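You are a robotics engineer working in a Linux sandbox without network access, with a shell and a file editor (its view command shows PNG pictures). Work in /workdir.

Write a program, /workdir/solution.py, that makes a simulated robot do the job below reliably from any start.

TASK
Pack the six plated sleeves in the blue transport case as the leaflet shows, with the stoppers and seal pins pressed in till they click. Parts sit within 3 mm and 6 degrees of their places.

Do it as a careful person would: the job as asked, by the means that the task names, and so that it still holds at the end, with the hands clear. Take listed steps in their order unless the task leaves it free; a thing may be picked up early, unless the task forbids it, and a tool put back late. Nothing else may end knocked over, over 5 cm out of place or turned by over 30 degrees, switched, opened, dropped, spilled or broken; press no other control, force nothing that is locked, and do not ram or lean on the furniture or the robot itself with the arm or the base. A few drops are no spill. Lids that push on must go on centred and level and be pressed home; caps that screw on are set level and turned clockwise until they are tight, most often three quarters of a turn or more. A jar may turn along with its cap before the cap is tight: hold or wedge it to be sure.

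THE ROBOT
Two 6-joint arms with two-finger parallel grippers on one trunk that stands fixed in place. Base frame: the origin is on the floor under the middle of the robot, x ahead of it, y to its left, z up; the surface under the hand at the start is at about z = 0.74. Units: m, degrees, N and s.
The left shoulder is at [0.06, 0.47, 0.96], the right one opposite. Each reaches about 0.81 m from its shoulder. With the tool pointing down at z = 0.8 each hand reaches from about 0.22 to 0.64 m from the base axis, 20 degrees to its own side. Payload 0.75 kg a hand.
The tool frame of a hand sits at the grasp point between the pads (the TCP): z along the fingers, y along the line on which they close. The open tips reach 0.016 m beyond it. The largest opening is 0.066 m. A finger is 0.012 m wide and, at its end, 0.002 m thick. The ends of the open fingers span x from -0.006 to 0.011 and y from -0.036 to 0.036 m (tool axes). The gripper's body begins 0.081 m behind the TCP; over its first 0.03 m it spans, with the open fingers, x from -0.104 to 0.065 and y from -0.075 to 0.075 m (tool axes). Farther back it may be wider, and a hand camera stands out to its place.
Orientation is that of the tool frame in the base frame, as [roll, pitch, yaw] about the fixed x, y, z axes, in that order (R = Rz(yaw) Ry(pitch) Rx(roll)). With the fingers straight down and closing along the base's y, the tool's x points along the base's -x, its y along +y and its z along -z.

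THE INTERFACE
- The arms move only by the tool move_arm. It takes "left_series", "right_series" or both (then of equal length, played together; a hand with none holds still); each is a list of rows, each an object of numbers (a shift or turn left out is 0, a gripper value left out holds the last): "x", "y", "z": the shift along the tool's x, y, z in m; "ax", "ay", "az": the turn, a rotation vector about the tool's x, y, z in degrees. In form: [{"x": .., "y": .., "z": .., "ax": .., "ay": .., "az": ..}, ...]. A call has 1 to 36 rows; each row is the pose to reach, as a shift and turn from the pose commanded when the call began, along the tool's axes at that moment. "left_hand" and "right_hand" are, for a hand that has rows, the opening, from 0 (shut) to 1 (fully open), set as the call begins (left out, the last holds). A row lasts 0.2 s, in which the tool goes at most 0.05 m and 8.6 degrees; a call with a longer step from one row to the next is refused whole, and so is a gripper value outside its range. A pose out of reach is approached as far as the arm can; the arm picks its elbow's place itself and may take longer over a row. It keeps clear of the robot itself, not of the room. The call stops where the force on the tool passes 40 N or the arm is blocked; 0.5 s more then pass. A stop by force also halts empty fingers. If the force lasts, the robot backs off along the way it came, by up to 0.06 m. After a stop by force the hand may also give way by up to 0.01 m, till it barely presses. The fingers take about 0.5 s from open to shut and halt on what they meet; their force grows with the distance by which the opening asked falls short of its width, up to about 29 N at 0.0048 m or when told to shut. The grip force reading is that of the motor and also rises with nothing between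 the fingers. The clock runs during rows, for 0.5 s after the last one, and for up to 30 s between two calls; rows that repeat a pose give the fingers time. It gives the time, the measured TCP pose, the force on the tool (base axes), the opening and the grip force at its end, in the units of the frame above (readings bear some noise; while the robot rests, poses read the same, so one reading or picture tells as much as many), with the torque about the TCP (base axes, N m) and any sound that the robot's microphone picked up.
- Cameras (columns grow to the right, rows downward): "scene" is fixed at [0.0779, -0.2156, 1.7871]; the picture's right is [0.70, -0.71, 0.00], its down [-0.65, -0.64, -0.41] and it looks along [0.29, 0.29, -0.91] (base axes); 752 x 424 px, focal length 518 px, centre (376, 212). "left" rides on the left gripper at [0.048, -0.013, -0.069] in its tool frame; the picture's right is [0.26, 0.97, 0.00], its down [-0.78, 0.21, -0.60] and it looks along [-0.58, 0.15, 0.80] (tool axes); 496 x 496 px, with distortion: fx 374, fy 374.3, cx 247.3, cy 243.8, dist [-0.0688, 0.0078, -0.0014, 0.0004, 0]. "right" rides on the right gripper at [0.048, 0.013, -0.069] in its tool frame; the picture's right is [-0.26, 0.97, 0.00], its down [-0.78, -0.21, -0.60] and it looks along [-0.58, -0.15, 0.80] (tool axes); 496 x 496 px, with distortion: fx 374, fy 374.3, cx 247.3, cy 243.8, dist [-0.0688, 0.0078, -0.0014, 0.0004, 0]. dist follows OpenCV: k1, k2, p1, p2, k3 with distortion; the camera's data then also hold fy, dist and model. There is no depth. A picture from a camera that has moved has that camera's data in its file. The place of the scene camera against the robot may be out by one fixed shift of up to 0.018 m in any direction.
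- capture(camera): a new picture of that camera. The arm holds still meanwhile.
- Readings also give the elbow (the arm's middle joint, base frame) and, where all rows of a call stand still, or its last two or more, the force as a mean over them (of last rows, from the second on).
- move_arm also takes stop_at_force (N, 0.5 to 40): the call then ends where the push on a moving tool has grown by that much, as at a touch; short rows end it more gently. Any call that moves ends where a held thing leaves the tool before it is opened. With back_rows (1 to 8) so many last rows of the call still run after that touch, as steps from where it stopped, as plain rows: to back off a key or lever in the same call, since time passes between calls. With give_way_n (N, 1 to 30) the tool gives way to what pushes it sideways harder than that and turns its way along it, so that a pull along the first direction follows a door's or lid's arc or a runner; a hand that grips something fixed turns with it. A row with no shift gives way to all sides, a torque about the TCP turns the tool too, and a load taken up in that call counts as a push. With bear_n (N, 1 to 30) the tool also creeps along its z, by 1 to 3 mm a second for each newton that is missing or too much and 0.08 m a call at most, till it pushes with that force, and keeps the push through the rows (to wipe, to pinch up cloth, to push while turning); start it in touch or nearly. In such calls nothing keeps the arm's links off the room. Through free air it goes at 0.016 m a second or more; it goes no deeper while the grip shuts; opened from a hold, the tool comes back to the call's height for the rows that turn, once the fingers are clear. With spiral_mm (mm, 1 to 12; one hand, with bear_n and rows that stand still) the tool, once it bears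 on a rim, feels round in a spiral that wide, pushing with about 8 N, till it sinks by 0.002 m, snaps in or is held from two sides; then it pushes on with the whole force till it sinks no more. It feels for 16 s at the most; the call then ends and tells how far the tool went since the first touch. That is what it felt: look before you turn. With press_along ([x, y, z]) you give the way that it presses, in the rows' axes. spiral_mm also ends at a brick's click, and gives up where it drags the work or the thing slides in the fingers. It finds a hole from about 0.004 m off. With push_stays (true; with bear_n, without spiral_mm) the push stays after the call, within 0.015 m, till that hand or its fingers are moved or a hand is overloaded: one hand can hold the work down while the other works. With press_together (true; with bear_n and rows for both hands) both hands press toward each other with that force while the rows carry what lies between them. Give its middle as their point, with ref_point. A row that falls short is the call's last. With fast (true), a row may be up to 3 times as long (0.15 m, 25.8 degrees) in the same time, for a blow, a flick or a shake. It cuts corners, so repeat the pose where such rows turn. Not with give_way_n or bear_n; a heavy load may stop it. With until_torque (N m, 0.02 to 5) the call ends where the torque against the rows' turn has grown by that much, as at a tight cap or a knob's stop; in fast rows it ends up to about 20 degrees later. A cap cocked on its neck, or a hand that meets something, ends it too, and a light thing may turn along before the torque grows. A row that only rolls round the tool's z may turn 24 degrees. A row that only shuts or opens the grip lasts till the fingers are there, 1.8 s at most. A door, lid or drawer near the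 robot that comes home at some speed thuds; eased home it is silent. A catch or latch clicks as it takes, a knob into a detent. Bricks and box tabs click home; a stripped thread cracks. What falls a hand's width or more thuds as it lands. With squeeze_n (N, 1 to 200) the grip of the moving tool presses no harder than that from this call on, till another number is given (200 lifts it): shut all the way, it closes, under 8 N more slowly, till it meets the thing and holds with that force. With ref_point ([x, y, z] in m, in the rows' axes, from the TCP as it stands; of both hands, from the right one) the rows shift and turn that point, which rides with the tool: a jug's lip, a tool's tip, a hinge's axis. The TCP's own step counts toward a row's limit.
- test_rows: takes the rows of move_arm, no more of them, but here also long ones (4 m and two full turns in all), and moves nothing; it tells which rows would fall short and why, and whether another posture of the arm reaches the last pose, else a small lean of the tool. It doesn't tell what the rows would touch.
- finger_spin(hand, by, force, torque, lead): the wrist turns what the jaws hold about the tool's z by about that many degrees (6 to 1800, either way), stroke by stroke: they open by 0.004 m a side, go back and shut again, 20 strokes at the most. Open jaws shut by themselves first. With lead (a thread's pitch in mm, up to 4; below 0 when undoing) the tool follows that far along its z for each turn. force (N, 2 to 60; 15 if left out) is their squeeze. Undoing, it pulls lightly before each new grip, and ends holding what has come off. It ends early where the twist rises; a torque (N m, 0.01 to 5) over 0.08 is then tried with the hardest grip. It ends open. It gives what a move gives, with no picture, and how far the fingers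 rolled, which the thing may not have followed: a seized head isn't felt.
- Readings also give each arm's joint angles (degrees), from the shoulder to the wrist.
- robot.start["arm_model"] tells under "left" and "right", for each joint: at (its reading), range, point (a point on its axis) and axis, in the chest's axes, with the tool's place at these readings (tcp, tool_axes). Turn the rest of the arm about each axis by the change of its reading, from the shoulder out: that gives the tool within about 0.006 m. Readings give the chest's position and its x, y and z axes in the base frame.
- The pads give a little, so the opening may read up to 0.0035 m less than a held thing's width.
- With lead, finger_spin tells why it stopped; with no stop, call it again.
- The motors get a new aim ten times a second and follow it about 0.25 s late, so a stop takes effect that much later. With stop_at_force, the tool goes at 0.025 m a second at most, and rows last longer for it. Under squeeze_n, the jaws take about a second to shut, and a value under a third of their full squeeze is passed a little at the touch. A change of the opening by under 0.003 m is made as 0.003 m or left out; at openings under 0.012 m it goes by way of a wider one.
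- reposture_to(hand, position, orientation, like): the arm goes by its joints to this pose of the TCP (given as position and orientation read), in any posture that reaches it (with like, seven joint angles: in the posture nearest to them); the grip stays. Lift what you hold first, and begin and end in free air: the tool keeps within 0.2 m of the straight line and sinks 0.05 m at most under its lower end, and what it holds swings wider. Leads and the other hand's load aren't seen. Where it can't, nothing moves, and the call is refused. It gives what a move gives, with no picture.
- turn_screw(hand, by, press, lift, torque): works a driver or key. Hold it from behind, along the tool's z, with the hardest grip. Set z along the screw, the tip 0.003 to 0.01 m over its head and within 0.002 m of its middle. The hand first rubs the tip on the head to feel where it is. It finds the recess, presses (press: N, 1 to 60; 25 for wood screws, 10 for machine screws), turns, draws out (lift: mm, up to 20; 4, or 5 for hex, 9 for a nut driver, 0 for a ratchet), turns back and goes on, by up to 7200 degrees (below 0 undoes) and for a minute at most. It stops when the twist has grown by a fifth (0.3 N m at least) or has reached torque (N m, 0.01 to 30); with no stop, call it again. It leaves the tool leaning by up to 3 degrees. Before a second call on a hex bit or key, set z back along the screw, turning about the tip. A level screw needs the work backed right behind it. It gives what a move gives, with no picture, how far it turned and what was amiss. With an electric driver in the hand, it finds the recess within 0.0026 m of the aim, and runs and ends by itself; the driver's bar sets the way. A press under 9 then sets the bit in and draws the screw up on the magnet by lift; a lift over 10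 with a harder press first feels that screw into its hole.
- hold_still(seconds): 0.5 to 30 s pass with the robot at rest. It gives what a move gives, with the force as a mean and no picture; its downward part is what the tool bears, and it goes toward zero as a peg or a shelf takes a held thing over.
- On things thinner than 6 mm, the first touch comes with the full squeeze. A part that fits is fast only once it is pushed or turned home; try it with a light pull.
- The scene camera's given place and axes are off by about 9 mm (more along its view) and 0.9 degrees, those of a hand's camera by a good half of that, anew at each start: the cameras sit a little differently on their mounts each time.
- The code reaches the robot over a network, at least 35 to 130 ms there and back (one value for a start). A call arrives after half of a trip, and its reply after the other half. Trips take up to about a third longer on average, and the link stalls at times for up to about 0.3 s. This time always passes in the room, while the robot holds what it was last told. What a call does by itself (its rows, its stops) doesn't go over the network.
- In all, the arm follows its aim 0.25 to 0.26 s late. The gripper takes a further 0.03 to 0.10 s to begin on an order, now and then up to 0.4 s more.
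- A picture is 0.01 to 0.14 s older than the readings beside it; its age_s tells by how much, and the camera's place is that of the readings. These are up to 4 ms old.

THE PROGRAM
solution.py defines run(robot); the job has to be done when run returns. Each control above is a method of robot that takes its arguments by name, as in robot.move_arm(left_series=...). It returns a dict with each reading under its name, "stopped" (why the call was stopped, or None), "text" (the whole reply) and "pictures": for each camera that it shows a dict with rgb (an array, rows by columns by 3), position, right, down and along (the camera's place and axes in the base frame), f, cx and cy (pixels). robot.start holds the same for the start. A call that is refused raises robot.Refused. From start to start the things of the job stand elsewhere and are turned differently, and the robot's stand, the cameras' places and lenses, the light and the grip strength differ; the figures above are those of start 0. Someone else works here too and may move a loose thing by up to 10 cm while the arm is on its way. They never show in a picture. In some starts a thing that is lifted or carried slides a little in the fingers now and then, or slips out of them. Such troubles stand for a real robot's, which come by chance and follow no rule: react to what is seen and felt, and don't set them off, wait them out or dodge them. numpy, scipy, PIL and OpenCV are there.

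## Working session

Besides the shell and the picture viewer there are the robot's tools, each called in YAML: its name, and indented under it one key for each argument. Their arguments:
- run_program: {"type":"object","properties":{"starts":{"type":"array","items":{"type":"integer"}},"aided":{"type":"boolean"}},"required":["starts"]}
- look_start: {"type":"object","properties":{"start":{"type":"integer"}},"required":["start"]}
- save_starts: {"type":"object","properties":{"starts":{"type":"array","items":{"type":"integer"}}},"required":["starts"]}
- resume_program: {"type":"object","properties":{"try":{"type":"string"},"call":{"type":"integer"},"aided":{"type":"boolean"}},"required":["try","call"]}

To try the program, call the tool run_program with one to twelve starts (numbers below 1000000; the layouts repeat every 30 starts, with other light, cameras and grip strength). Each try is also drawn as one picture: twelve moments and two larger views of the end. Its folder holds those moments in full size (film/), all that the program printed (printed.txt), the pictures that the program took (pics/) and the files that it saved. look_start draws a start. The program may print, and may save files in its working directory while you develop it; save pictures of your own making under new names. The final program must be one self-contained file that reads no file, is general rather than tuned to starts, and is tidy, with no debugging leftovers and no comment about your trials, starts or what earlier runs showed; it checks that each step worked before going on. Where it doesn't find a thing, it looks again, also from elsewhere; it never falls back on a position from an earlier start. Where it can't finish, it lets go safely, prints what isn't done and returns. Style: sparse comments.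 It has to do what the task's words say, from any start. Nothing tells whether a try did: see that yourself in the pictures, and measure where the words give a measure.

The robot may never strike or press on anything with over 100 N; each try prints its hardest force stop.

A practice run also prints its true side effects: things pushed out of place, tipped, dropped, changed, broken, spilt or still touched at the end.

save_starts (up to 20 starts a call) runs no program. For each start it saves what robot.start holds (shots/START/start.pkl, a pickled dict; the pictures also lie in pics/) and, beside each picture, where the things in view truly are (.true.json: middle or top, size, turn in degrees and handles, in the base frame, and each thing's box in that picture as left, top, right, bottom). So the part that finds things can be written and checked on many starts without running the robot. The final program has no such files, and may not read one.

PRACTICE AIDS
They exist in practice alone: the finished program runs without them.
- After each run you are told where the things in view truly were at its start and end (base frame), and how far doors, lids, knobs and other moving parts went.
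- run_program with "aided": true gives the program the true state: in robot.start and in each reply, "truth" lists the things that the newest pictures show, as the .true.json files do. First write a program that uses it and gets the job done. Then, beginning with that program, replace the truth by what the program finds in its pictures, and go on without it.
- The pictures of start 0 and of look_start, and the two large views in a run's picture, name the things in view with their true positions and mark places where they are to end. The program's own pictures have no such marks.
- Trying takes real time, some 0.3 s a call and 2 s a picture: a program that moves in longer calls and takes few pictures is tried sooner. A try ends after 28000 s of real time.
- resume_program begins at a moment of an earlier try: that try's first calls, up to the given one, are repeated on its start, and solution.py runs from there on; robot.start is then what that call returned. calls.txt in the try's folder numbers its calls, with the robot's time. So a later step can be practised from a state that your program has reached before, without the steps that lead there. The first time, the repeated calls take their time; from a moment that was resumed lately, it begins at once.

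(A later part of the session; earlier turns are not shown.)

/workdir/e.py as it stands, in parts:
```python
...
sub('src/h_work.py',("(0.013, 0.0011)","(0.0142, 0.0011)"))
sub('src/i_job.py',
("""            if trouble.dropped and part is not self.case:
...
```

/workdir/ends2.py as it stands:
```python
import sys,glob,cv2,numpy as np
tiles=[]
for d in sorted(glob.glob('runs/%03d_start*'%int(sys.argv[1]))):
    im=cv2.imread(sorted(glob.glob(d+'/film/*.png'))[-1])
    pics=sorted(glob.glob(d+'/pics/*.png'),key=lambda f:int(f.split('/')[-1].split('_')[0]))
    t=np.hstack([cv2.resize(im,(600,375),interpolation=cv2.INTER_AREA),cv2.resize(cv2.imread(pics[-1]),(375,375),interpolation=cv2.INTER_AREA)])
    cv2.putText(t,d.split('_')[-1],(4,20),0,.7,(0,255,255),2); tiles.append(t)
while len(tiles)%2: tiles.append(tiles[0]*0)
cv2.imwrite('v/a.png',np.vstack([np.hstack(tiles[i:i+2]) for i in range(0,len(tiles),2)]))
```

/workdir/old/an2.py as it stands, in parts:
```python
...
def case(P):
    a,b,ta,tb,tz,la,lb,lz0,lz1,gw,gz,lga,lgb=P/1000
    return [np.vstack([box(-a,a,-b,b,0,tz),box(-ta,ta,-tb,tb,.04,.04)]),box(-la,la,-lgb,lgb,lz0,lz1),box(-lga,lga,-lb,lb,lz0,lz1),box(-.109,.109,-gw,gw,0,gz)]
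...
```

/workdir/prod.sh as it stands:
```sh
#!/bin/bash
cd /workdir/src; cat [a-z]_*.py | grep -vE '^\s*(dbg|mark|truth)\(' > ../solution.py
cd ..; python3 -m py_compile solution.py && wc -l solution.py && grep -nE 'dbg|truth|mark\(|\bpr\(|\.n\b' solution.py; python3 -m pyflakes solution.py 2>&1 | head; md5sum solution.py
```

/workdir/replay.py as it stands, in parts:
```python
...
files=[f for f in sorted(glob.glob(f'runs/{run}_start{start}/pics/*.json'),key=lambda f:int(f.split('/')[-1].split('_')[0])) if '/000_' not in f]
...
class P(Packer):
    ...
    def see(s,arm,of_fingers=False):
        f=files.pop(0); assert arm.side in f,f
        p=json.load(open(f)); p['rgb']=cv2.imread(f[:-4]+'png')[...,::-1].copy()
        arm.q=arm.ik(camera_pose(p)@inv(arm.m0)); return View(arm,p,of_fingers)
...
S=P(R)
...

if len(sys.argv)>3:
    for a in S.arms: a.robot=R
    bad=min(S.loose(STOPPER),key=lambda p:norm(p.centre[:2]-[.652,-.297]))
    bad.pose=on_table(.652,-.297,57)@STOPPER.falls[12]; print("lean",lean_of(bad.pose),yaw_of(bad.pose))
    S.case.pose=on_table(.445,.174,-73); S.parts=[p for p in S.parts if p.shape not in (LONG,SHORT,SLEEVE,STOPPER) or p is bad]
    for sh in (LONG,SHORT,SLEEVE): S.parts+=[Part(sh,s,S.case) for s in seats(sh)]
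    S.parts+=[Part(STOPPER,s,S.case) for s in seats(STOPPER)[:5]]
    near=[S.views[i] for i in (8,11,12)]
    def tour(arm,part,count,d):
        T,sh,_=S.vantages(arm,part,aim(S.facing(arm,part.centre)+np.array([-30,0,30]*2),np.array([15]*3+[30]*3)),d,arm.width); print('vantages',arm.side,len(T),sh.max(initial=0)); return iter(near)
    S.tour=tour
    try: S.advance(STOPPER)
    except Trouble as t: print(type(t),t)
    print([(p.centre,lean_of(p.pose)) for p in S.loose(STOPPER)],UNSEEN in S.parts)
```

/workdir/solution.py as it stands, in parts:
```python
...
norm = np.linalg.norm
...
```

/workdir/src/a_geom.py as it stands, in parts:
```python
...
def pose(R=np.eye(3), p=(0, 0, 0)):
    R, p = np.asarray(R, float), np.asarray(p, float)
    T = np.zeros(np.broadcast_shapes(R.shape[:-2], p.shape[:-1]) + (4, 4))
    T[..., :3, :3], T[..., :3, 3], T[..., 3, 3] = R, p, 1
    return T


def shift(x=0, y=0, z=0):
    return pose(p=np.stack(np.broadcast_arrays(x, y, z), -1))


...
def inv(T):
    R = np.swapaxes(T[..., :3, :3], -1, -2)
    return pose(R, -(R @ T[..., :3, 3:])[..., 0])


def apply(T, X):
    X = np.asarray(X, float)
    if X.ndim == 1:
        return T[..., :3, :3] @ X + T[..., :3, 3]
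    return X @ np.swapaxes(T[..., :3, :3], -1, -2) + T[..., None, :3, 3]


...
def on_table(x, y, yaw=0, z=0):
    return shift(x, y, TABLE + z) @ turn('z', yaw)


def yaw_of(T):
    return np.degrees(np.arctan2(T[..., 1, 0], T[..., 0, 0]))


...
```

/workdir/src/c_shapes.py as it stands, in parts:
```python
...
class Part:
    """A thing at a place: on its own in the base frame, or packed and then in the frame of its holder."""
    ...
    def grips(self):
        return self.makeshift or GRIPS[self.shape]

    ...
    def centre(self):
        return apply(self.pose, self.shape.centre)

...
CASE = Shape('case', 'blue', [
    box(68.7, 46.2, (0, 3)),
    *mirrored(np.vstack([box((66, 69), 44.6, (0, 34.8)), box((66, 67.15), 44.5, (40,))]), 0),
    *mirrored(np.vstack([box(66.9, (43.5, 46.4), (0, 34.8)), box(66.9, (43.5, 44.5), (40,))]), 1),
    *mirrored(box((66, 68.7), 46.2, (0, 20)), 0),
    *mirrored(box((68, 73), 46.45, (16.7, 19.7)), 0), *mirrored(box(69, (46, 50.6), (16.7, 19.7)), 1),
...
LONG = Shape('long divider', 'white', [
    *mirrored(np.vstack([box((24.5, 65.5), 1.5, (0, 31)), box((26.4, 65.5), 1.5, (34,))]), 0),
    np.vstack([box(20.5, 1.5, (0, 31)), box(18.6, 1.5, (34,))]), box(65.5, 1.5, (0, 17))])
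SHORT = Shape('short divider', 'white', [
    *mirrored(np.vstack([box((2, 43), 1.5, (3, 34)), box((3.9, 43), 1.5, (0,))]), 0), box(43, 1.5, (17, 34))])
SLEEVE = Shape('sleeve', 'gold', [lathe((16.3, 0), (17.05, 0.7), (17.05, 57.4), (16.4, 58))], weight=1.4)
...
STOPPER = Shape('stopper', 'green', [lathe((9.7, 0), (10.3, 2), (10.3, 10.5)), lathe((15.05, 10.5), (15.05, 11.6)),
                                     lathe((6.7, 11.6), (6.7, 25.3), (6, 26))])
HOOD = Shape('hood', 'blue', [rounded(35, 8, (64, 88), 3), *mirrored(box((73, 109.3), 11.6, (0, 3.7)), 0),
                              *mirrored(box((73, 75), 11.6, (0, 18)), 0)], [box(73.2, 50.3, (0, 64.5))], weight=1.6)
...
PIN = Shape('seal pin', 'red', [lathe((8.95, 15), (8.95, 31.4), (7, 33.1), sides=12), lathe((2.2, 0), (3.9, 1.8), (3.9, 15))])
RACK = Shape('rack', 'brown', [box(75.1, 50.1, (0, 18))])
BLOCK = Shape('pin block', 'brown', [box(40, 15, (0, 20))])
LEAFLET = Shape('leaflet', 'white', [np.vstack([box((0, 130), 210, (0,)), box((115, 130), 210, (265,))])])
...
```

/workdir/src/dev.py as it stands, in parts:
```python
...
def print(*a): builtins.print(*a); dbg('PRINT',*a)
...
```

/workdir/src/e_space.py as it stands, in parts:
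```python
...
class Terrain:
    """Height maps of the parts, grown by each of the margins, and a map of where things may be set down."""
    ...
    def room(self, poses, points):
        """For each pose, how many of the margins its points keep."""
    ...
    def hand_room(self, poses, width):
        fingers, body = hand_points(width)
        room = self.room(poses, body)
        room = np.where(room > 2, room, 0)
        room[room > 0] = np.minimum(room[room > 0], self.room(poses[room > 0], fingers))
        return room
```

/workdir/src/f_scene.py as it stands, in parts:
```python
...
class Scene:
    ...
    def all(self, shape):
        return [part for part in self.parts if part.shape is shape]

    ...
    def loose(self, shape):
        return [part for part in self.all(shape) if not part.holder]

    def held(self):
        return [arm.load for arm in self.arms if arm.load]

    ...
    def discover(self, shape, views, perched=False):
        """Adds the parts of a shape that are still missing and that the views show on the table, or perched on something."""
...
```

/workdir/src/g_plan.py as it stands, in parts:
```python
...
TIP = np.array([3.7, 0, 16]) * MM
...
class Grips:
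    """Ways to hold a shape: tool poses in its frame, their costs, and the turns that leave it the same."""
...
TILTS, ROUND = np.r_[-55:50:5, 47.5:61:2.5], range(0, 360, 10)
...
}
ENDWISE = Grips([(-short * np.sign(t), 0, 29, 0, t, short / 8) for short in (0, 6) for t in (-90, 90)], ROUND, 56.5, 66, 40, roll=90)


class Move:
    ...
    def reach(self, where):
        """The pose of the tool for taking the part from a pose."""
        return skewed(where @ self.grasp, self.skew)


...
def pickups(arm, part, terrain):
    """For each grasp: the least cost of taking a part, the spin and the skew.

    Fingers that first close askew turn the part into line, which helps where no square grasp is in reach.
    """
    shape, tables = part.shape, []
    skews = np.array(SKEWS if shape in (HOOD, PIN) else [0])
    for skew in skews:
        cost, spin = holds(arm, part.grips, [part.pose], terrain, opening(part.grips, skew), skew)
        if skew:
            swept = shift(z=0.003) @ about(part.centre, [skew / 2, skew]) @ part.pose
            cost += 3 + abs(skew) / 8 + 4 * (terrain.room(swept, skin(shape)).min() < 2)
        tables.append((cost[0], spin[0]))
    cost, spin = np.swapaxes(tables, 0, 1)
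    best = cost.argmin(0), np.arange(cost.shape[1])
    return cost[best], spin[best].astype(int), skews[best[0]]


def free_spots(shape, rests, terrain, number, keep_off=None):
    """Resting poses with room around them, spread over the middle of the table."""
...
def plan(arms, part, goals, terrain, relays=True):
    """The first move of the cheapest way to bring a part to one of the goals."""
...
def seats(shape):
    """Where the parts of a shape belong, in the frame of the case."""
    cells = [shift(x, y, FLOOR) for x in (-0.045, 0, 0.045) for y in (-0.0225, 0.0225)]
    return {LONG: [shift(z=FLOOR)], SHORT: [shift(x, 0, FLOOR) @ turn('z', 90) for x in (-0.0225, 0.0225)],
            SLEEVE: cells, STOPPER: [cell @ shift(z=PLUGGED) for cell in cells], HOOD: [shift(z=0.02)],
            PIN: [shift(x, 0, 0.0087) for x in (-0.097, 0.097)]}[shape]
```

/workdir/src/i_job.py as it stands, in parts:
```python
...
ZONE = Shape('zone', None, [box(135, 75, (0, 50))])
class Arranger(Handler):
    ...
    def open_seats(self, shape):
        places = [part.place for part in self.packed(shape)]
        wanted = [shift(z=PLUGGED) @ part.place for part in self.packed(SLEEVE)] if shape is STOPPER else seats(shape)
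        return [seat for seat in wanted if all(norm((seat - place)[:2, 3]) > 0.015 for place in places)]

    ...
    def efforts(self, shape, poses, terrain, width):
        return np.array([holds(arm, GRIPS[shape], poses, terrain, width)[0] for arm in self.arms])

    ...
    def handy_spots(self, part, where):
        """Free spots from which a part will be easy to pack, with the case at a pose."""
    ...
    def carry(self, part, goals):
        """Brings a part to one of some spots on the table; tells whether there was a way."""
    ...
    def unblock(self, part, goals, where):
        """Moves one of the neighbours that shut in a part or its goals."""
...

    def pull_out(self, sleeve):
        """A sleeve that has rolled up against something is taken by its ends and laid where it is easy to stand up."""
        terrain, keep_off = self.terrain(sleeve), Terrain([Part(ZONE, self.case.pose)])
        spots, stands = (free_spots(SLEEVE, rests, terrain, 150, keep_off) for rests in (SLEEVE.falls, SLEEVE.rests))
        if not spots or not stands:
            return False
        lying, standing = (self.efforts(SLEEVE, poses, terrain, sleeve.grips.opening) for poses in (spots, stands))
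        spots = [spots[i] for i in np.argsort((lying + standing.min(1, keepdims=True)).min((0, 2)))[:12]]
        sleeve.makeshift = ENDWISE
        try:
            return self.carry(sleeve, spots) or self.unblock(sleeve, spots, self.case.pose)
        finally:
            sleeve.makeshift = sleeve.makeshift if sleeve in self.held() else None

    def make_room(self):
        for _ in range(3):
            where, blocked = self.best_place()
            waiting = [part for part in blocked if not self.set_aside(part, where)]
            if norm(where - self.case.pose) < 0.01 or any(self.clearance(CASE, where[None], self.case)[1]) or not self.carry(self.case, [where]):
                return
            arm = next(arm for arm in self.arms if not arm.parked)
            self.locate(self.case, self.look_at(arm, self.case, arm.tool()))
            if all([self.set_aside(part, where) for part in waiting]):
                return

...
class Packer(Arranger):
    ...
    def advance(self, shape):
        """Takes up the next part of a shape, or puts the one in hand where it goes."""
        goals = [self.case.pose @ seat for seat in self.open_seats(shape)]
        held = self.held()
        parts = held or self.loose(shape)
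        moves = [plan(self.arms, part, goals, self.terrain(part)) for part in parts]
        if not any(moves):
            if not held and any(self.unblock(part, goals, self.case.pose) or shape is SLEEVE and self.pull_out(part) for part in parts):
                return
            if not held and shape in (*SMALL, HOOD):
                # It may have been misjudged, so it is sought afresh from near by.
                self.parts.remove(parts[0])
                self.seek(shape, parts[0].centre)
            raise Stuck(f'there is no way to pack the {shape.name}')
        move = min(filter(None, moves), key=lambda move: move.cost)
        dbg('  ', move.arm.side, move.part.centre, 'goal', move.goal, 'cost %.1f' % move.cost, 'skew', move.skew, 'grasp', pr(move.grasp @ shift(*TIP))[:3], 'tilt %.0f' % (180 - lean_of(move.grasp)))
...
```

```bash
cd /workdir; cp -r src old/src_054; python3 - <<'E'
def sub(p,old,new):
    s=open(p).read(); assert s.count(old)==1,old; open(p,'w').write(s.replace(old,new))
sub('src/g_plan.py',"""ENDWISE = Grips([(-short * np.sign(t), 0, 29, 0, t, short / 8) for short in (0, 6) for t in (-90, 90)], ROUND, 56.5, 66, 40, roll=90)
""","""ENDWISE = {
    SLEEVE: Grips([(-short * np.sign(t), 0, 29, 0, t, short / 8) for short in (0, 6) for t in (-90, 90)], ROUND, 56.5, 66, 40, roll=90),
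    PIN: Grips([(4 * np.sign(t), 0, 16.5, 0, t, 0) for t in (-90, 90)], ROUND, 31.8, 46, 30, roll=90),
}
""")
sub('src/g_plan.py',"SKEWS if shape in (HOOD, PIN) else [0]","SKEWS if shape in (HOOD, PIN) and not part.makeshift else [0]")
s=open('src/i_job.py').read()
old=s[s.index("    def pull_out(self, sleeve):"):s.index("    def make_room(self):")]
sub('src/i_job.py',old,'''    def lying_spots(self, sleeve):
        """Free spots where a lying sleeve is easy to stand up."""
        terrain, keep_off = self.terrain(sleeve), Terrain([Part(ZONE, self.case.pose)])
        spots, stands = (free_spots(SLEEVE, rests, terrain, 150, keep_off) for rests in (SLEEVE.falls, SLEEVE.rests))
        if not spots or not stands:
            return []
        lying, standing = (self.efforts(SLEEVE, poses, terrain, sleeve.grips.opening) for poses in (spots, stands))
        return [spots[i] for i in np.argsort((lying + standing.min(1, keepdims=True)).min((0, 2)))[:12]]

    def pull_out(self, part):
        """A sleeve or pin that lies against something is taken by its ends and laid where there is room."""
        spots = self.lying_spots(part) if part.shape is SLEEVE else self.handy_spots(part, self.case.pose)
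        if not spots:
            return False
        part.makeshift = ENDWISE[part.shape]
        try:
            return self.carry(part, spots) or self.unblock(part, spots, self.case.pose)
        finally:
            part.makeshift = part.makeshift if part in self.held() else None

''')
sub('src/i_job.py',"or shape is SLEEVE and self.pull_out(part)","or shape in ENDWISE and self.pull_out(part)")
s=open('replay.py').read()
s=s[:s.index('if len(sys.argv)>3')]+'''
for a in S.arms: a.robot=R
S.parts=[p for p in S.parts if p.shape in (CASE,LEAFLET,RACK,BLOCK)]
S.case.pose=on_table(.481,.044,-88)
for sh in (LONG,SHORT,SLEEVE,STOPPER,HOOD): S.parts+=[Part(sh,s,S.case) for s in seats(sh)]
S.parts+=[Part(PIN,seats(PIN)[1],S.case)]
while '/1012_' not in files[0]: files.pop(0)
S.arms[0].width=.032
views=[S.see(S.arms[0]) for _ in range(3)]
S.discover(PIN,views); pin=S.loose(PIN)[0]; rack=S.all(RACK)[0]
print('PIN',pin.centre,yaw_of(pin.pose),'in rack',apply(inv(rack.pose),pin.centre),yaw_of(inv(rack.pose)@pin.pose))
goals=[S.case.pose@s for s in S.open_seats(PIN)]
print('PLAN',plan(S.arms,pin,goals,S.terrain(pin)))
class Got(Exception): pass
def take(m): raise Got(m)
S.take=take; p0=pin.pose.copy(); side=np.sign(apply(inv(rack.pose),pin.centre)[1]); y0=apply(inv(rack.pose),pin.centre)[1]
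for gap in (None,0,.003):
    pin.pose=p0 if gap is None else shift(*(rack.pose[:3,1]*(side*(.059+gap)-y0)))@p0
    t=time.time()
    try: print('PULL',S.pull_out(pin))
    except Got as g:
        m=g.args[0]; T=m.reach(pin.pose); print('PULL',gap,m.arm.side,'cost %.1f'%m.cost,m.goal,m.target[:2,3],'tip-centre',(apply(T,TIP)-pin.centre)*1e3,'z',T[:3,2],'y.axis',T[:3,1]@pin.pose[:3,2],m.opening,'room',S.terrain(pin).hand_room(T[None],m.opening),time.time()-t)
        pin.pose=m.target; pin.makeshift=None; n=plan(S.arms,pin,goals,S.terrain(pin)); print('PULL then',n and (n.arm.side,n.cost,n.goal))
sl=Part(SLEEVE,shift(*(rack.pose[:3,1]*side*.068))@on_table(*rack.centre[:2],yaw_of(rack.pose))@SLEEVE.falls[0]); S.parts.remove(pin); S.parts.append(sl)
try: print('PULL sleeve',S.pull_out(sl))
except Got as g: print('PULL sleeve',g.args[0].cost)
'''
open('replay168.py','w').write(s)
E
./prod.sh; timeout 150 python3 replay168.py 055 168 2>&1 | grep -E 'PIN|PLAN|PULL|Error|line|case|rack'
```

```text
2033 solution.py
python3.13: No module named pyflakes
233e287a173dfbd79c1e86cc47e3bd27  solution.py
case [0.468 0.046 0.76 ] yaw 91 lean 0 0
rack [0.578 0.318 0.75 ] yaw 98 lean 0 87.5
PIN [0.509 0.313 0.749] 80.81971727701031 in rack [0.004 0.069 0.008] -37.49338198438309
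PLAN None
PULL None left cost 4.7 6 [0.35 0.12] tip-centre [ 0.693  0.075 -3.939] z [ 0.174  0.006 -0.985] y.axis 0.9999999999999999 0.046 room [3] 0.17466449737548828
PULL then ('left', np.float64(6.504863513996409), np.int64(0))
PULL False
PULL 0.003 left cost 6.1 6 [0.35 0.12] tip-centre [ 0.693  0.075 -3.939] z [ 0.174  0.006 -0.985] y.axis 0.9999999999999999 0.046 room [1] 0.18011736869812012
PULL then ('left', np.float64(6.504863513996409), np.int64(0))
PULL sleeve 3.6829388671100887
```

run_program:
  starts: [168,170,171,172,173,174,175,176]

```text
start 168: the program ran to its end; ended at 1782 s after 879 calls; force stops 0; side effects: none; picture: runs/057_start168/film.png
truly, at the start (base frame, m): transport case middle [0.471, 0.046, 0.76], turned -89.0 degrees; long divider middle [0.616, 0.322, 0.765], turned -82.0 degrees; short divider middle [0.546, 0.312, 0.765], turned -82.0 degrees; short divider middle [0.581, 0.317, 0.765], turned -82.0 degrees; plated sleeve middle [0.372, 0.159, 0.769], turned 162.0 degrees; plated sleeve middle [0.475, 0.268, 0.769], turned -104.0 degrees; plated sleeve middle [0.361, 0.235, 0.769], turned 40.0 degrees; plated sleeve middle [0.77, 0.259, 0.769], turned 4.0 degrees; plated sleeve middle [0.353, 0.299, 0.769], turned 170.0 degrees; plated sleeve middle [0.478, 0.204, 0.769], turned 22.0 degrees; clear hood middle [0.586, -0.257, 0.784], turned -84.0 degrees; green stopper middle [0.408, -0.231, 0.753], turned -92.0 degrees; green stopper middle [0.624, 0.092, 0.753], turned -90.0 degrees; green stopper middle [0.32, -0.098, 0.753], turned 103.0 degrees; green stopper middle [0.414, -0.176, 0.753], turned 172.0 degrees; green stopper middle [0.298, 0.075, 0.753], turned 160.0 degrees
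truly, at the end (base frame, m): transport case middle [0.476, 0.043, 0.76], turned -88.0 degrees; long divider middle [0.476, 0.043, 0.761], turned -88.0 degrees; short divider middle [0.475, 0.065, 0.761], turned 2.0 degrees; short divider middle [0.477, 0.02, 0.761], turned 2.0 degrees; plated sleeve middle [0.498, 0.088, 0.773], turned -176.0 degrees; plated sleeve middle [0.454, 0.042, 0.773], turned -135.0 degrees; plated sleeve middle [0.498, 0.043, 0.773], turned -65.0 degrees; plated sleeve middle [0.452, 0.087, 0.773], turned 9.0 degrees; clear hood middle [0.476, 0.043, 0.804], turned -88.0 degrees; green stopper middle [0.454, 0.042, 0.805], turned 128.0 degrees; green stopper middle [0.456, -0.002, 0.805], turned -132.0 degrees; green stopper middle [0.452, 0.087, 0.805], turned 141.0 degrees; green stopper middle [0.498, 0.088, 0.805], turned -77.0 degrees; seal pin middle [0.48, -0.054, 0.765], turned -63.0 degrees; seal pin middle [0.473, 0.14, 0.766], turned -107.0 degrees; divider rack middle [0.58, 0.317, 0.749], turned -81.0 degrees
Recovering: lost sight of the seal pin.
The case is packed and sealed.

start 170: the program ran to its end; ended at 1679 s after 872 calls; force stops 0; side effects: none; picture: runs/057_start170/film.png
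truly, at the start (base frame, m): transport case middle [0.522, 0.009, 0.76], turned -86.0 degrees; long divider middle [0.636, 0.292, 0.765], turned -70.0 degrees; short divider middle [0.57, 0.268, 0.765], turned -70.0 degrees; short divider middle [0.603, 0.28, 0.765], turned -70.0 degrees; plated sleeve middle [0.461, 0.351, 0.769], turned 50.0 degrees; plated sleeve middle [0.622, 0.119, 0.769], turned 9.0 degrees; plated sleeve middle [0.372, 0.303, 0.769], turned 126.0 degrees; plated sleeve middle [0.287, 0.165, 0.769], turned -44.0 degrees; plated sleeve middle [0.474, 0.484, 0.769], turned 135.0 degrees; plated sleeve middle [0.405, 0.187, 0.769], turned -26.0 degrees; clear hood middle [0.575, -0.323, 0.784], turned 7.0 degrees; green stopper middle [0.552, -0.203, 0.753], turned 127.0 degrees; green stopper middle [0.417, -0.201, 0.753], turned 138.0 degrees; green stopper middle [0.296, -0.187, 0.753], turned 70.0 degrees; green stopper middle [0.299, -0.103, 0.753], turned 60.0 degrees; green stopper middle [0.417, -0.118, 0.753], turned 115.0 degrees
truly, at the end (base frame, m): transport case middle [0.48, 0.095, 0.76], turned -91.0 degrees; long divider middle [0.48, 0.095, 0.761], turned -91.0 degrees; short divider middle [0.481, 0.117, 0.761], turned -1.0 degrees; short divider middle [0.48, 0.072, 0.761], turned 0.0 degrees; plated sleeve middle [0.503, 0.14, 0.773], turned 26.0 degrees; plated sleeve middle [0.502, 0.049, 0.773], turned 175.0 degrees; plated sleeve middle [0.457, 0.049, 0.773], turned -30.0 degrees; plated sleeve middle [0.457, 0.095, 0.773], turned 84.0 degrees; plated sleeve middle [0.458, 0.141, 0.773], turned -23.0 degrees; clear hood middle [0.481, 0.094, 0.804], turned 90.0 degrees; green stopper middle [0.457, 0.049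, 0.805], turned 179.0 degrees; green stopper middle [0.457, 0.095, 0.805], turned -90.0 degrees; green stopper middle [0.503, 0.14, 0.805], turned 144.0 degrees; green stopper middle [0.503, 0.094, 0.805], turned 107.0 degrees; green stopper middle [0.502, 0.049, 0.805], turned 40.0 degrees; green stopper middle [0.458, 0.141, 0.805], turned 155.0 degrees
The case is packed and sealed.

start 171: the program ran to its end; ended at 1819 s after 886 calls; force stops 0; side effects: none; picture: runs/057_start171/film.png
truly, at the start (base frame, m): transport case middle [0.5, 0.03, 0.76], turned -90.0 degrees; long divider middle [0.572, 0.342, 0.765], turned -69.0 degrees; short divider middle [0.507, 0.317, 0.765], turned -69.0 degrees; short divider middle [0.539, 0.33, 0.765], turned -69.0 degrees; plated sleeve middle [0.367, 0.17, 0.769], turned 88.0 degrees; plated sleeve middle [0.426, 0.273, 0.769], turned 53.0 degrees; plated sleeve middle [0.461, 0.2, 0.769], turned 50.0 degrees; plated sleeve middle [0.312, -0.08, 0.769], turned 41.0 degrees; plated sleeve middle [0.407, 0.059, 0.769], turned -130.0 degrees; plated sleeve middle [0.749, 0.323, 0.769], turned -73.0 degrees; clear hood middle [0.653, -0.302, 0.784], turned 151.0 degrees; green stopper middle [0.404, -0.056, 0.753], turned 172.0 degrees; green stopper middle [0.607, -0.062, 0.753], turned 177.0 degrees; green stopper middle [0.392, -0.127, 0.753], turned -51.0 degrees; green stopper middle [0.307, 0.22, 0.753], turned 57.0 degrees; green stopper middle [0.65, -0.131, 0.753], turned -128.0 degrees
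truly, at the end (base frame, m): transport case middle [0.505, 0.028, 0.76], turned -89.0 degrees; long divider middle [0.505, 0.028, 0.761], turned -89.0 degrees; short divider middle [0.505, 0.006, 0.761], turned 1.0 degrees; short divider middle [0.504, 0.051, 0.761], turned 0.0 degrees; plated sleeve middle [0.483, -0.017, 0.773], turned 34.0 degrees; plated sleeve middle [0.527, 0.028, 0.773], turned 6.0 degrees; plated sleeve middle [0.481, 0.029, 0.773], turned 20.0 degrees; plated sleeve middle [0.528, 0.073, 0.773], turned 91.0 degrees; plated sleeve middle [0.481, 0.073, 0.773], turned -117.0 degrees; plated sleeve middle [0.527, -0.018, 0.773], turned -66.0 degrees; clear hood middle [0.505, 0.028, 0.804], turned -89.0 degrees; green stopper middle [0.481, 0.073, 0.805], turned -173.0 degrees; green stopper middle [0.527, 0.028, 0.805], turned 177.0 degrees; green stopper middle [0.527, -0.018, 0.805], turned -130.0 degrees; green stopper middle [0.481, 0.029, 0.805], turned 113.0 degrees; green stopper middle [0.528, 0.073, 0.805], turned -79.0 degrees
Recovering: lost sight of the sleeve.
The case is packed and sealed.

start 172: the program ran to its end; ended at 1710 s after 940 calls; force stops 0; side effects: none; picture: runs/057_start172/film.png
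truly, at the start (base frame, m): transport case middle [0.514, 0.075, 0.76], turned -4.0 degrees; long divider middle [0.601, 0.378, 0.765], turned -68.0 degrees; short divider middle [0.536, 0.351, 0.765], turned -68.0 degrees; short divider middle [0.568, 0.364, 0.765], turned -68.0 degrees; plated sleeve middle [0.616, 0.204, 0.769], turned 65.0 degrees; plated sleeve middle [0.302, 0.398, 0.769], turned 122.0 degrees; plated sleeve middle [0.305, 0.329, 0.769], turned 51.0 degrees; plated sleeve middle [0.451, 0.315, 0.769], turned -94.0 degrees; plated sleeve middle [0.414, 0.251, 0.769], turned -112.0 degrees; plated sleeve middle [0.51, 0.206, 0.769], turned -48.0 degrees; clear hood middle [0.528, -0.199, 0.784], turned -90.0 degrees; green stopper middle [0.436, -0.237, 0.753], turned -37.0 degrees; green stopper middle [0.285, 0.024, 0.753], turned -63.0 degrees; green stopper middle [0.345, -0.158, 0.753], turned -114.0 degrees; green stopper middle [0.31, -0.106, 0.753], turned 7.0 degrees; green stopper middle [0.403, 0.187, 0.753], turned -173.0 degrees
truly, at the end (base frame, m): transport case middle [0.471, 0.099, 0.76], turned -74.0 degrees; long divider middle [0.471, 0.099, 0.761], turned -74.0 degrees; short divider middle [0.465, 0.121, 0.761], turned 16.0 degrees; short divider middle [0.477, 0.078, 0.761], turned 15.0 degrees; plated sleeve middle [0.504, 0.063, 0.773], turned 45.0 degrees; plated sleeve middle [0.461, 0.05, 0.773], turned 161.0 degrees; plated sleeve middle [0.493, 0.105, 0.773], turned 47.0 degrees; plated sleeve middle [0.481, 0.149, 0.773], turned -74.0 degrees; plated sleeve middle [0.436, 0.136, 0.773], turned -121.0 degrees; plated sleeve middle [0.449, 0.093, 0.773], turned -29.0 degrees; clear hood middle [0.471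, 0.099, 0.804], turned -74.0 degrees; green stopper middle [0.493, 0.105, 0.805], turned 38.0 degrees; green stopper middle [0.481, 0.149, 0.805], turned 10.0 degrees; green stopper middle [0.449, 0.093, 0.805], turned 154.0 degrees; green stopper middle [0.461, 0.05, 0.805], turned 34.0 degrees; green stopper middle [0.436, 0.136, 0.805], turned -178.0 degrees
Recovering: the sleeve slipped from the hand.
The case is packed and sealed.

start 173: the program ran to its end; ended at 1740 s after 877 calls; force stops 0; side effects: none; picture: runs/057_start173/film.png
truly, at the start (base frame, m): transport case middle [0.471, -0.032, 0.76], turned -94.0 degrees; long divider middle [0.619, 0.223, 0.765], turned -101.0 degrees; short divider middle [0.55, 0.236, 0.765], turned -101.0 degrees; short divider middle [0.585, 0.23, 0.765], turned -101.0 degrees; plated sleeve middle [0.399, 0.396, 0.769], turned 18.0 degrees; plated sleeve middle [0.374, 0.157, 0.769], turned 4.0 degrees; plated sleeve middle [0.335, 0.407, 0.769], turned -115.0 degrees; plated sleeve middle [0.316, 0.198, 0.769], turned 15.0 degrees; plated sleeve middle [0.34, 0.296, 0.769], turned 140.0 degrees; plated sleeve middle [0.405, 0.255, 0.769], turned 151.0 degrees; clear hood middle [0.568, -0.365, 0.784], turned 77.0 degrees; green stopper middle [0.582, -0.137, 0.753], turned -130.0 degrees; green stopper middle [0.581, 0.057, 0.753], turned 7.0 degrees; green stopper middle [0.368, -0.164, 0.753], turned -164.0 degrees; green stopper middle [0.559, -0.205, 0.753], turned 118.0 degrees; green stopper middle [0.298, -0.097, 0.753], turned -40.0 degrees
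truly, at the end (base frame, m): transport case middle [0.435, 0.059, 0.76], turned -89.0 degrees; long divider middle [0.435, 0.06, 0.761], turned -89.0 degrees; short divider middle [0.435, 0.082, 0.761], turned 1.0 degrees; short divider middle [0.436, 0.037, 0.761], turned 0.0 degrees; plated sleeve middle [0.457, 0.059, 0.773], turned -38.0 degrees; plated sleeve middle [0.457, 0.103, 0.773], turned 9.0 degrees; plated sleeve middle [0.459, 0.015, 0.773], turned 167.0 degrees; plated sleeve middle [0.413, 0.012, 0.773], turned 7.0 degrees; plated sleeve middle [0.412, 0.103, 0.773], turned 120.0 degrees; plated sleeve middle [0.412, 0.058, 0.773], turned 136.0 degrees; clear hood middle [0.436, 0.059, 0.804], turned 91.0 degrees; green stopper middle [0.459, 0.015, 0.805], turned -116.0 degrees; green stopper middle [0.457, 0.103, 0.805], turned 26.0 degrees; green stopper middle [0.412, 0.058, 0.805], turned -81.0 degrees; green stopper middle [0.413, 0.012, 0.805], turned 142.0 degrees; green stopper middle [0.457, 0.059, 0.805], turned 5.0 degrees
Recovering: lost sight of the sleeve.
The case is packed and sealed.

start 174: the program ran to its end; ended at 1712 s after 890 calls; force stops 0; side effects: none; picture: runs/057_start174/film.png
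truly, at the start (base frame, m): transport case middle [0.521, 0.015, 0.76], turned -180.0 degrees; long divider middle [0.607, 0.171, 0.765], turned -87.0 degrees; short divider middle [0.537, 0.167, 0.765], turned -87.0 degrees; short divider middle [0.572, 0.169, 0.765], turned -87.0 degrees; plated sleeve middle [0.338, 0.201, 0.769], turned -49.0 degrees; plated sleeve middle [0.319, 0.379, 0.769], turned -172.0 degrees; plated sleeve middle [0.439, 0.325, 0.769], turned 5.0 degrees; plated sleeve middle [0.368, 0.066, 0.769], turned -5.0 degrees; plated sleeve middle [0.351, 0.139, 0.769], turned -70.0 degrees; plated sleeve middle [0.47, 0.226, 0.769], turned -143.0 degrees; clear hood middle [0.558, -0.329, 0.784], turned -110.0 degrees; green stopper middle [0.3, 0.059, 0.753], turned -89.0 degrees; green stopper middle [0.375, -0.319, 0.753], turned 114.0 degrees; green stopper middle [0.43, -0.282, 0.753], turned -97.0 degrees; green stopper middle [0.331, -0.205, 0.753], turned 28.0 degrees; green stopper middle [0.562, -0.166, 0.753], turned 18.0 degrees
truly, at the end (base frame, m): transport case middle [0.448, 0.082, 0.76], turned 90.0 degrees; long divider middle [0.448, 0.082, 0.761], turned -90.0 degrees; short divider middle [0.449, 0.06, 0.761], turned 0.0 degrees; short divider middle [0.448, 0.105, 0.761], turned 0.0 degrees; plated sleeve middle [0.426, 0.128, 0.773], turned -47.0 degrees; plated sleeve middle [0.471, 0.036, 0.773], turned 133.0 degrees; plated sleeve middle [0.47, 0.082, 0.773], turned -19.0 degrees; plated sleeve middle [0.425, 0.037, 0.773], turned -30.0 degrees; plated sleeve middle [0.426, 0.083, 0.773], turned -87.0 degrees; plated sleeve middle [0.471, 0.128, 0.773], turned -135.0 degrees; clear hood middle [0.448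, 0.083, 0.804], turned -90.0 degrees; green stopper middle [0.426, 0.128, 0.805], turned -92.0 degrees; green stopper middle [0.471, 0.128, 0.805], turned 164.0 degrees; green stopper middle [0.426, 0.083, 0.805], turned 46.0 degrees; green stopper middle [0.47, 0.082, 0.805], turned 154.0 degrees; green stopper middle [0.471, 0.036, 0.805], turned 60.0 degrees
Recovering: the short divider does not slide in.
Recovering: lost sight of the sleeve.
The case is packed and sealed.

start 175: the program ran to its end; ended at 1690 s after 876 calls; force stops 0; side effects: none; picture: runs/057_start175/film.png
truly, at the start (base frame, m): transport case middle [0.5, 0.13, 0.76], turned -90.0 degrees; long divider middle [0.557, 0.414, 0.765], turned -71.0 degrees; short divider middle [0.491, 0.391, 0.765], turned -71.0 degrees; short divider middle [0.524, 0.403, 0.765], turned -71.0 degrees; plated sleeve middle [0.399, 0.262, 0.769], turned 153.0 degrees; plated sleeve middle [0.383, 0.43, 0.769], turned -157.0 degrees; plated sleeve middle [0.636, 0.531, 0.769], turned 59.0 degrees; plated sleeve middle [0.616, -0.038, 0.769], turned -55.0 degrees; plated sleeve middle [0.715, 0.415, 0.769], turned 77.0 degrees; plated sleeve middle [0.625, 0.235, 0.769], turned -36.0 degrees; clear hood middle [0.567, -0.219, 0.784], turned 100.0 degrees; green stopper middle [0.395, 0.045, 0.753], turned 32.0 degrees; green stopper middle [0.427, -0.045, 0.753], turned -116.0 degrees; green stopper middle [0.601, 0.074, 0.753], turned 46.0 degrees; green stopper middle [0.454, -0.106, 0.753], turned -12.0 degrees; green stopper middle [0.454, -0.229, 0.753], turned 130.0 degrees
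truly, at the end (base frame, m): transport case middle [0.504, 0.128, 0.76], turned -89.0 degrees; long divider middle [0.504, 0.128, 0.761], turned -89.0 degrees; short divider middle [0.505, 0.105, 0.761], turned 0.0 degrees; plated sleeve middle [0.481, 0.128, 0.773], turned 130.0 degrees; plated sleeve middle [0.481, 0.173, 0.773], turned 170.0 degrees; plated sleeve middle [0.482, 0.082, 0.773], turned 21.0 degrees; plated sleeve middle [0.527, 0.083, 0.773], turned -58.0 degrees; clear hood middle [0.505, 0.127, 0.804], turned 91.0 degrees; green stopper middle [0.481, 0.173, 0.805], turned 44.0 degrees; green stopper middle [0.525, 0.174, 0.805], turned 83.0 degrees; green stopper middle [0.527, 0.083, 0.805], turned -99.0 degrees; green stopper middle [0.481, 0.128, 0.805], turned 13.0 degrees; green stopper middle [0.482, 0.082, 0.805], turned 66.0 degrees; green stopper middle [0.527, 0.127, 0.805], turned 179.0 degrees; seal pin middle [0.505, 0.03, 0.766], turned -115.0 degrees; seal pin middle [0.503, 0.225, 0.766], turned 71.0 degrees
Recovering: lost sight of the sleeve.
The case is packed and sealed.

start 176: the program ran to its end; ended at 1855 s after 929 calls; force stops 0; side effects: none; picture: runs/057_start176/film.png
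truly, at the start (base frame, m): transport case middle [0.513, 0.13, 0.76], turned -89.0 degrees; long divider middle [0.569, 0.335, 0.765], turned -93.0 degrees; short divider middle [0.499, 0.339, 0.765], turned -93.0 degrees; short divider middle [0.534, 0.337, 0.765], turned -93.0 degrees; plated sleeve middle [0.38, -0.049, 0.769], turned 125.0 degrees; plated sleeve middle [0.432, 0.294, 0.769], turned -27.0 degrees; plated sleeve middle [0.381, 0.361, 0.769], turned 125.0 degrees; plated sleeve middle [0.328, 0.457, 0.769], turned 45.0 degrees; plated sleeve middle [0.323, 0.367, 0.769], turned 4.0 degrees; plated sleeve middle [0.342, 0.271, 0.769], turned -98.0 degrees; clear hood middle [0.53, -0.211, 0.784], turned -158.0 degrees; green stopper middle [0.37, -0.111, 0.753], turned -18.0 degrees; green stopper middle [0.404, 0.197, 0.753], turned -68.0 degrees; green stopper middle [0.626, -0.003, 0.753], turned 159.0 degrees; green stopper middle [0.631, 0.177, 0.753], turned 167.0 degrees; green stopper middle [0.641, -0.058, 0.753], turned -174.0 degrees
truly, at the end (base frame, m): transport case middle [0.518, 0.13, 0.76], turned -89.0 degrees; long divider middle [0.518, 0.13, 0.761], turned -89.0 degrees; short divider middle [0.519, 0.108, 0.761], turned 1.0 degrees; short divider middle [0.518, 0.153, 0.761], turned 1.0 degrees; plated sleeve middle [0.497, 0.084, 0.773], turned 126.0 degrees; plated sleeve middle [0.496, 0.13, 0.773], turned -51.0 degrees; plated sleeve middle [0.539, 0.175, 0.773], turned 118.0 degrees; plated sleeve middle [0.542, 0.086, 0.773], turned -134.0 degrees; plated sleeve middle [0.541, 0.13, 0.773], turned 10.0 degrees; plated sleeve middle [0.495, 0.174, 0.773], turned -100.0 degrees; clear hood middle [0.519,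 0.13, 0.804], turned 91.0 degrees; green stopper middle [0.542, 0.086, 0.805], turned 1.0 degrees; green stopper middle [0.495, 0.174, 0.805], turned -64.0 degrees; green stopper middle [0.541, 0.13, 0.805], turned 120.0 degrees; green stopper middle [0.497, 0.084, 0.805], turned 156.0 degrees; green stopper middle [0.496, 0.13, 0.805], turned 148.0 degrees
Recovering: lost sight of the stopper.
The case is packed and sealed.
```

```bash
cd /workdir; md5sum solution.py runs/057_start170/solution.py; python3 ends2.py 57; cp v/a.png v/b.png; python3 - <<'E'
import glob,cv2,numpy as np
pics=sorted(glob.glob('runs/057_start168/pics/*.png'),key=lambda f:int(f.split('/')[-1].split('_')[0]))
T=[]
for p in pics[-30:]:
    t=cv2.resize(cv2.imread(p),(280,280),interpolation=cv2.INTER_AREA); cv2.putText(t,p.split('/')[-1][:-4],(4,18),0,.6,(0,255,255),2); T.append(t)
cv2.imwrite('v/a.png',np.vstack([np.hstack(T[i:i+6]) for i in range(0,30,6)]))
R={168:((476,43,-88),[(498,88),(454,42),(498,43),(452,87),(456,-2)],(476,43)),
170:((480,95,-91),[(503,140),(502,49),(457,49),(457,95),(458,141),(503,94)],(481,94)),
171:((505,28,-89),[(483,-17),(527,28),(481,29),(528,73),(481,73),(527,-18)],(505,28)),
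172:((471,99,-74),[(504,63),(461,50),(493,105),(481,149),(436,136),(449,93)],(471,99)),
173:((435,59,-89),[(457,59),(457,103),(459,15),(413,12),(412,103),(412,58)],(436,59)),
174:((448,82,90),[(426,128),(471,36),(470,82),(425,37),(426,83),(471,128)],(448,83)),
175:((504,128,-89),[(481,128),(481,173),(482,82),(527,83),(525,174),(527,127)],(505,127)),
176:((518,130,-89),[(497,84),(496,130),(539,175),(542,86),(541,130),(495,174)],(519,130)),
167:((459,41,-88),[(483,-3),(438,-5),(480,85),(434,85),(436,40),(482,40)],(459,41)),
169:((467,20,-120),[(465,-32),(472,69),(447,29),(426,-9),(487,8),(509,47)],(467,20))}
cells=np.array([(x,y) for x in(-45,0,45) for y in(-22.5,22.5)])
for s,((x,y,a),P,h) in R.items():
    c,n=np.cos(np.radians(a)),np.sin(np.radians(a)); L=(np.array(P)-[x,y])@np.array([[c,-n],[n,c]])
    print(s,np.linalg.norm(L[:,None]-cells,axis=2).min(1).round(1),'hood',round(np.hypot(h[0]-x,h[1]-y),1))
E
grep -nE 'open\(|pickle|dbg|truth|start [0-9]' solution.py
```

```text
233e287a173dfbd79c1e86cc47e3bd27  solution.py
233e287a173dfbd79c1e86cc47e3bd27  runs/057_start170/solution.py
168 [1.3 0.5 0.9 0.2 1.2] hood 0.0
170 [0.5 0.7 1.4 0.6 0.7 0.8] hood 1.4
171 [0.5 0.6 2.  1.3 0.8 1.9] hood 0.0
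172 [1.5 0.9 0.4 0.9 1.  0.4] hood 0.0
173 [0.6 1.4 0.9 1.6 0.7 0.8] hood 1.0
174 [1.1 1.1 0.5 0.5 1.1 1.1] hood 1.0
175 [0.6 0.5 0.7 0.5 0.9 1.5] hood 1.4
176 [0.9 0.6 0.8 0.9 0.6 0.7] hood 1.0
167 [0.2 0.3 1.8 1.  0.6 1.9] hood 0.0
169 [2.  2.3 2.3 1.6 0.9 0.7] hood 0.0
```

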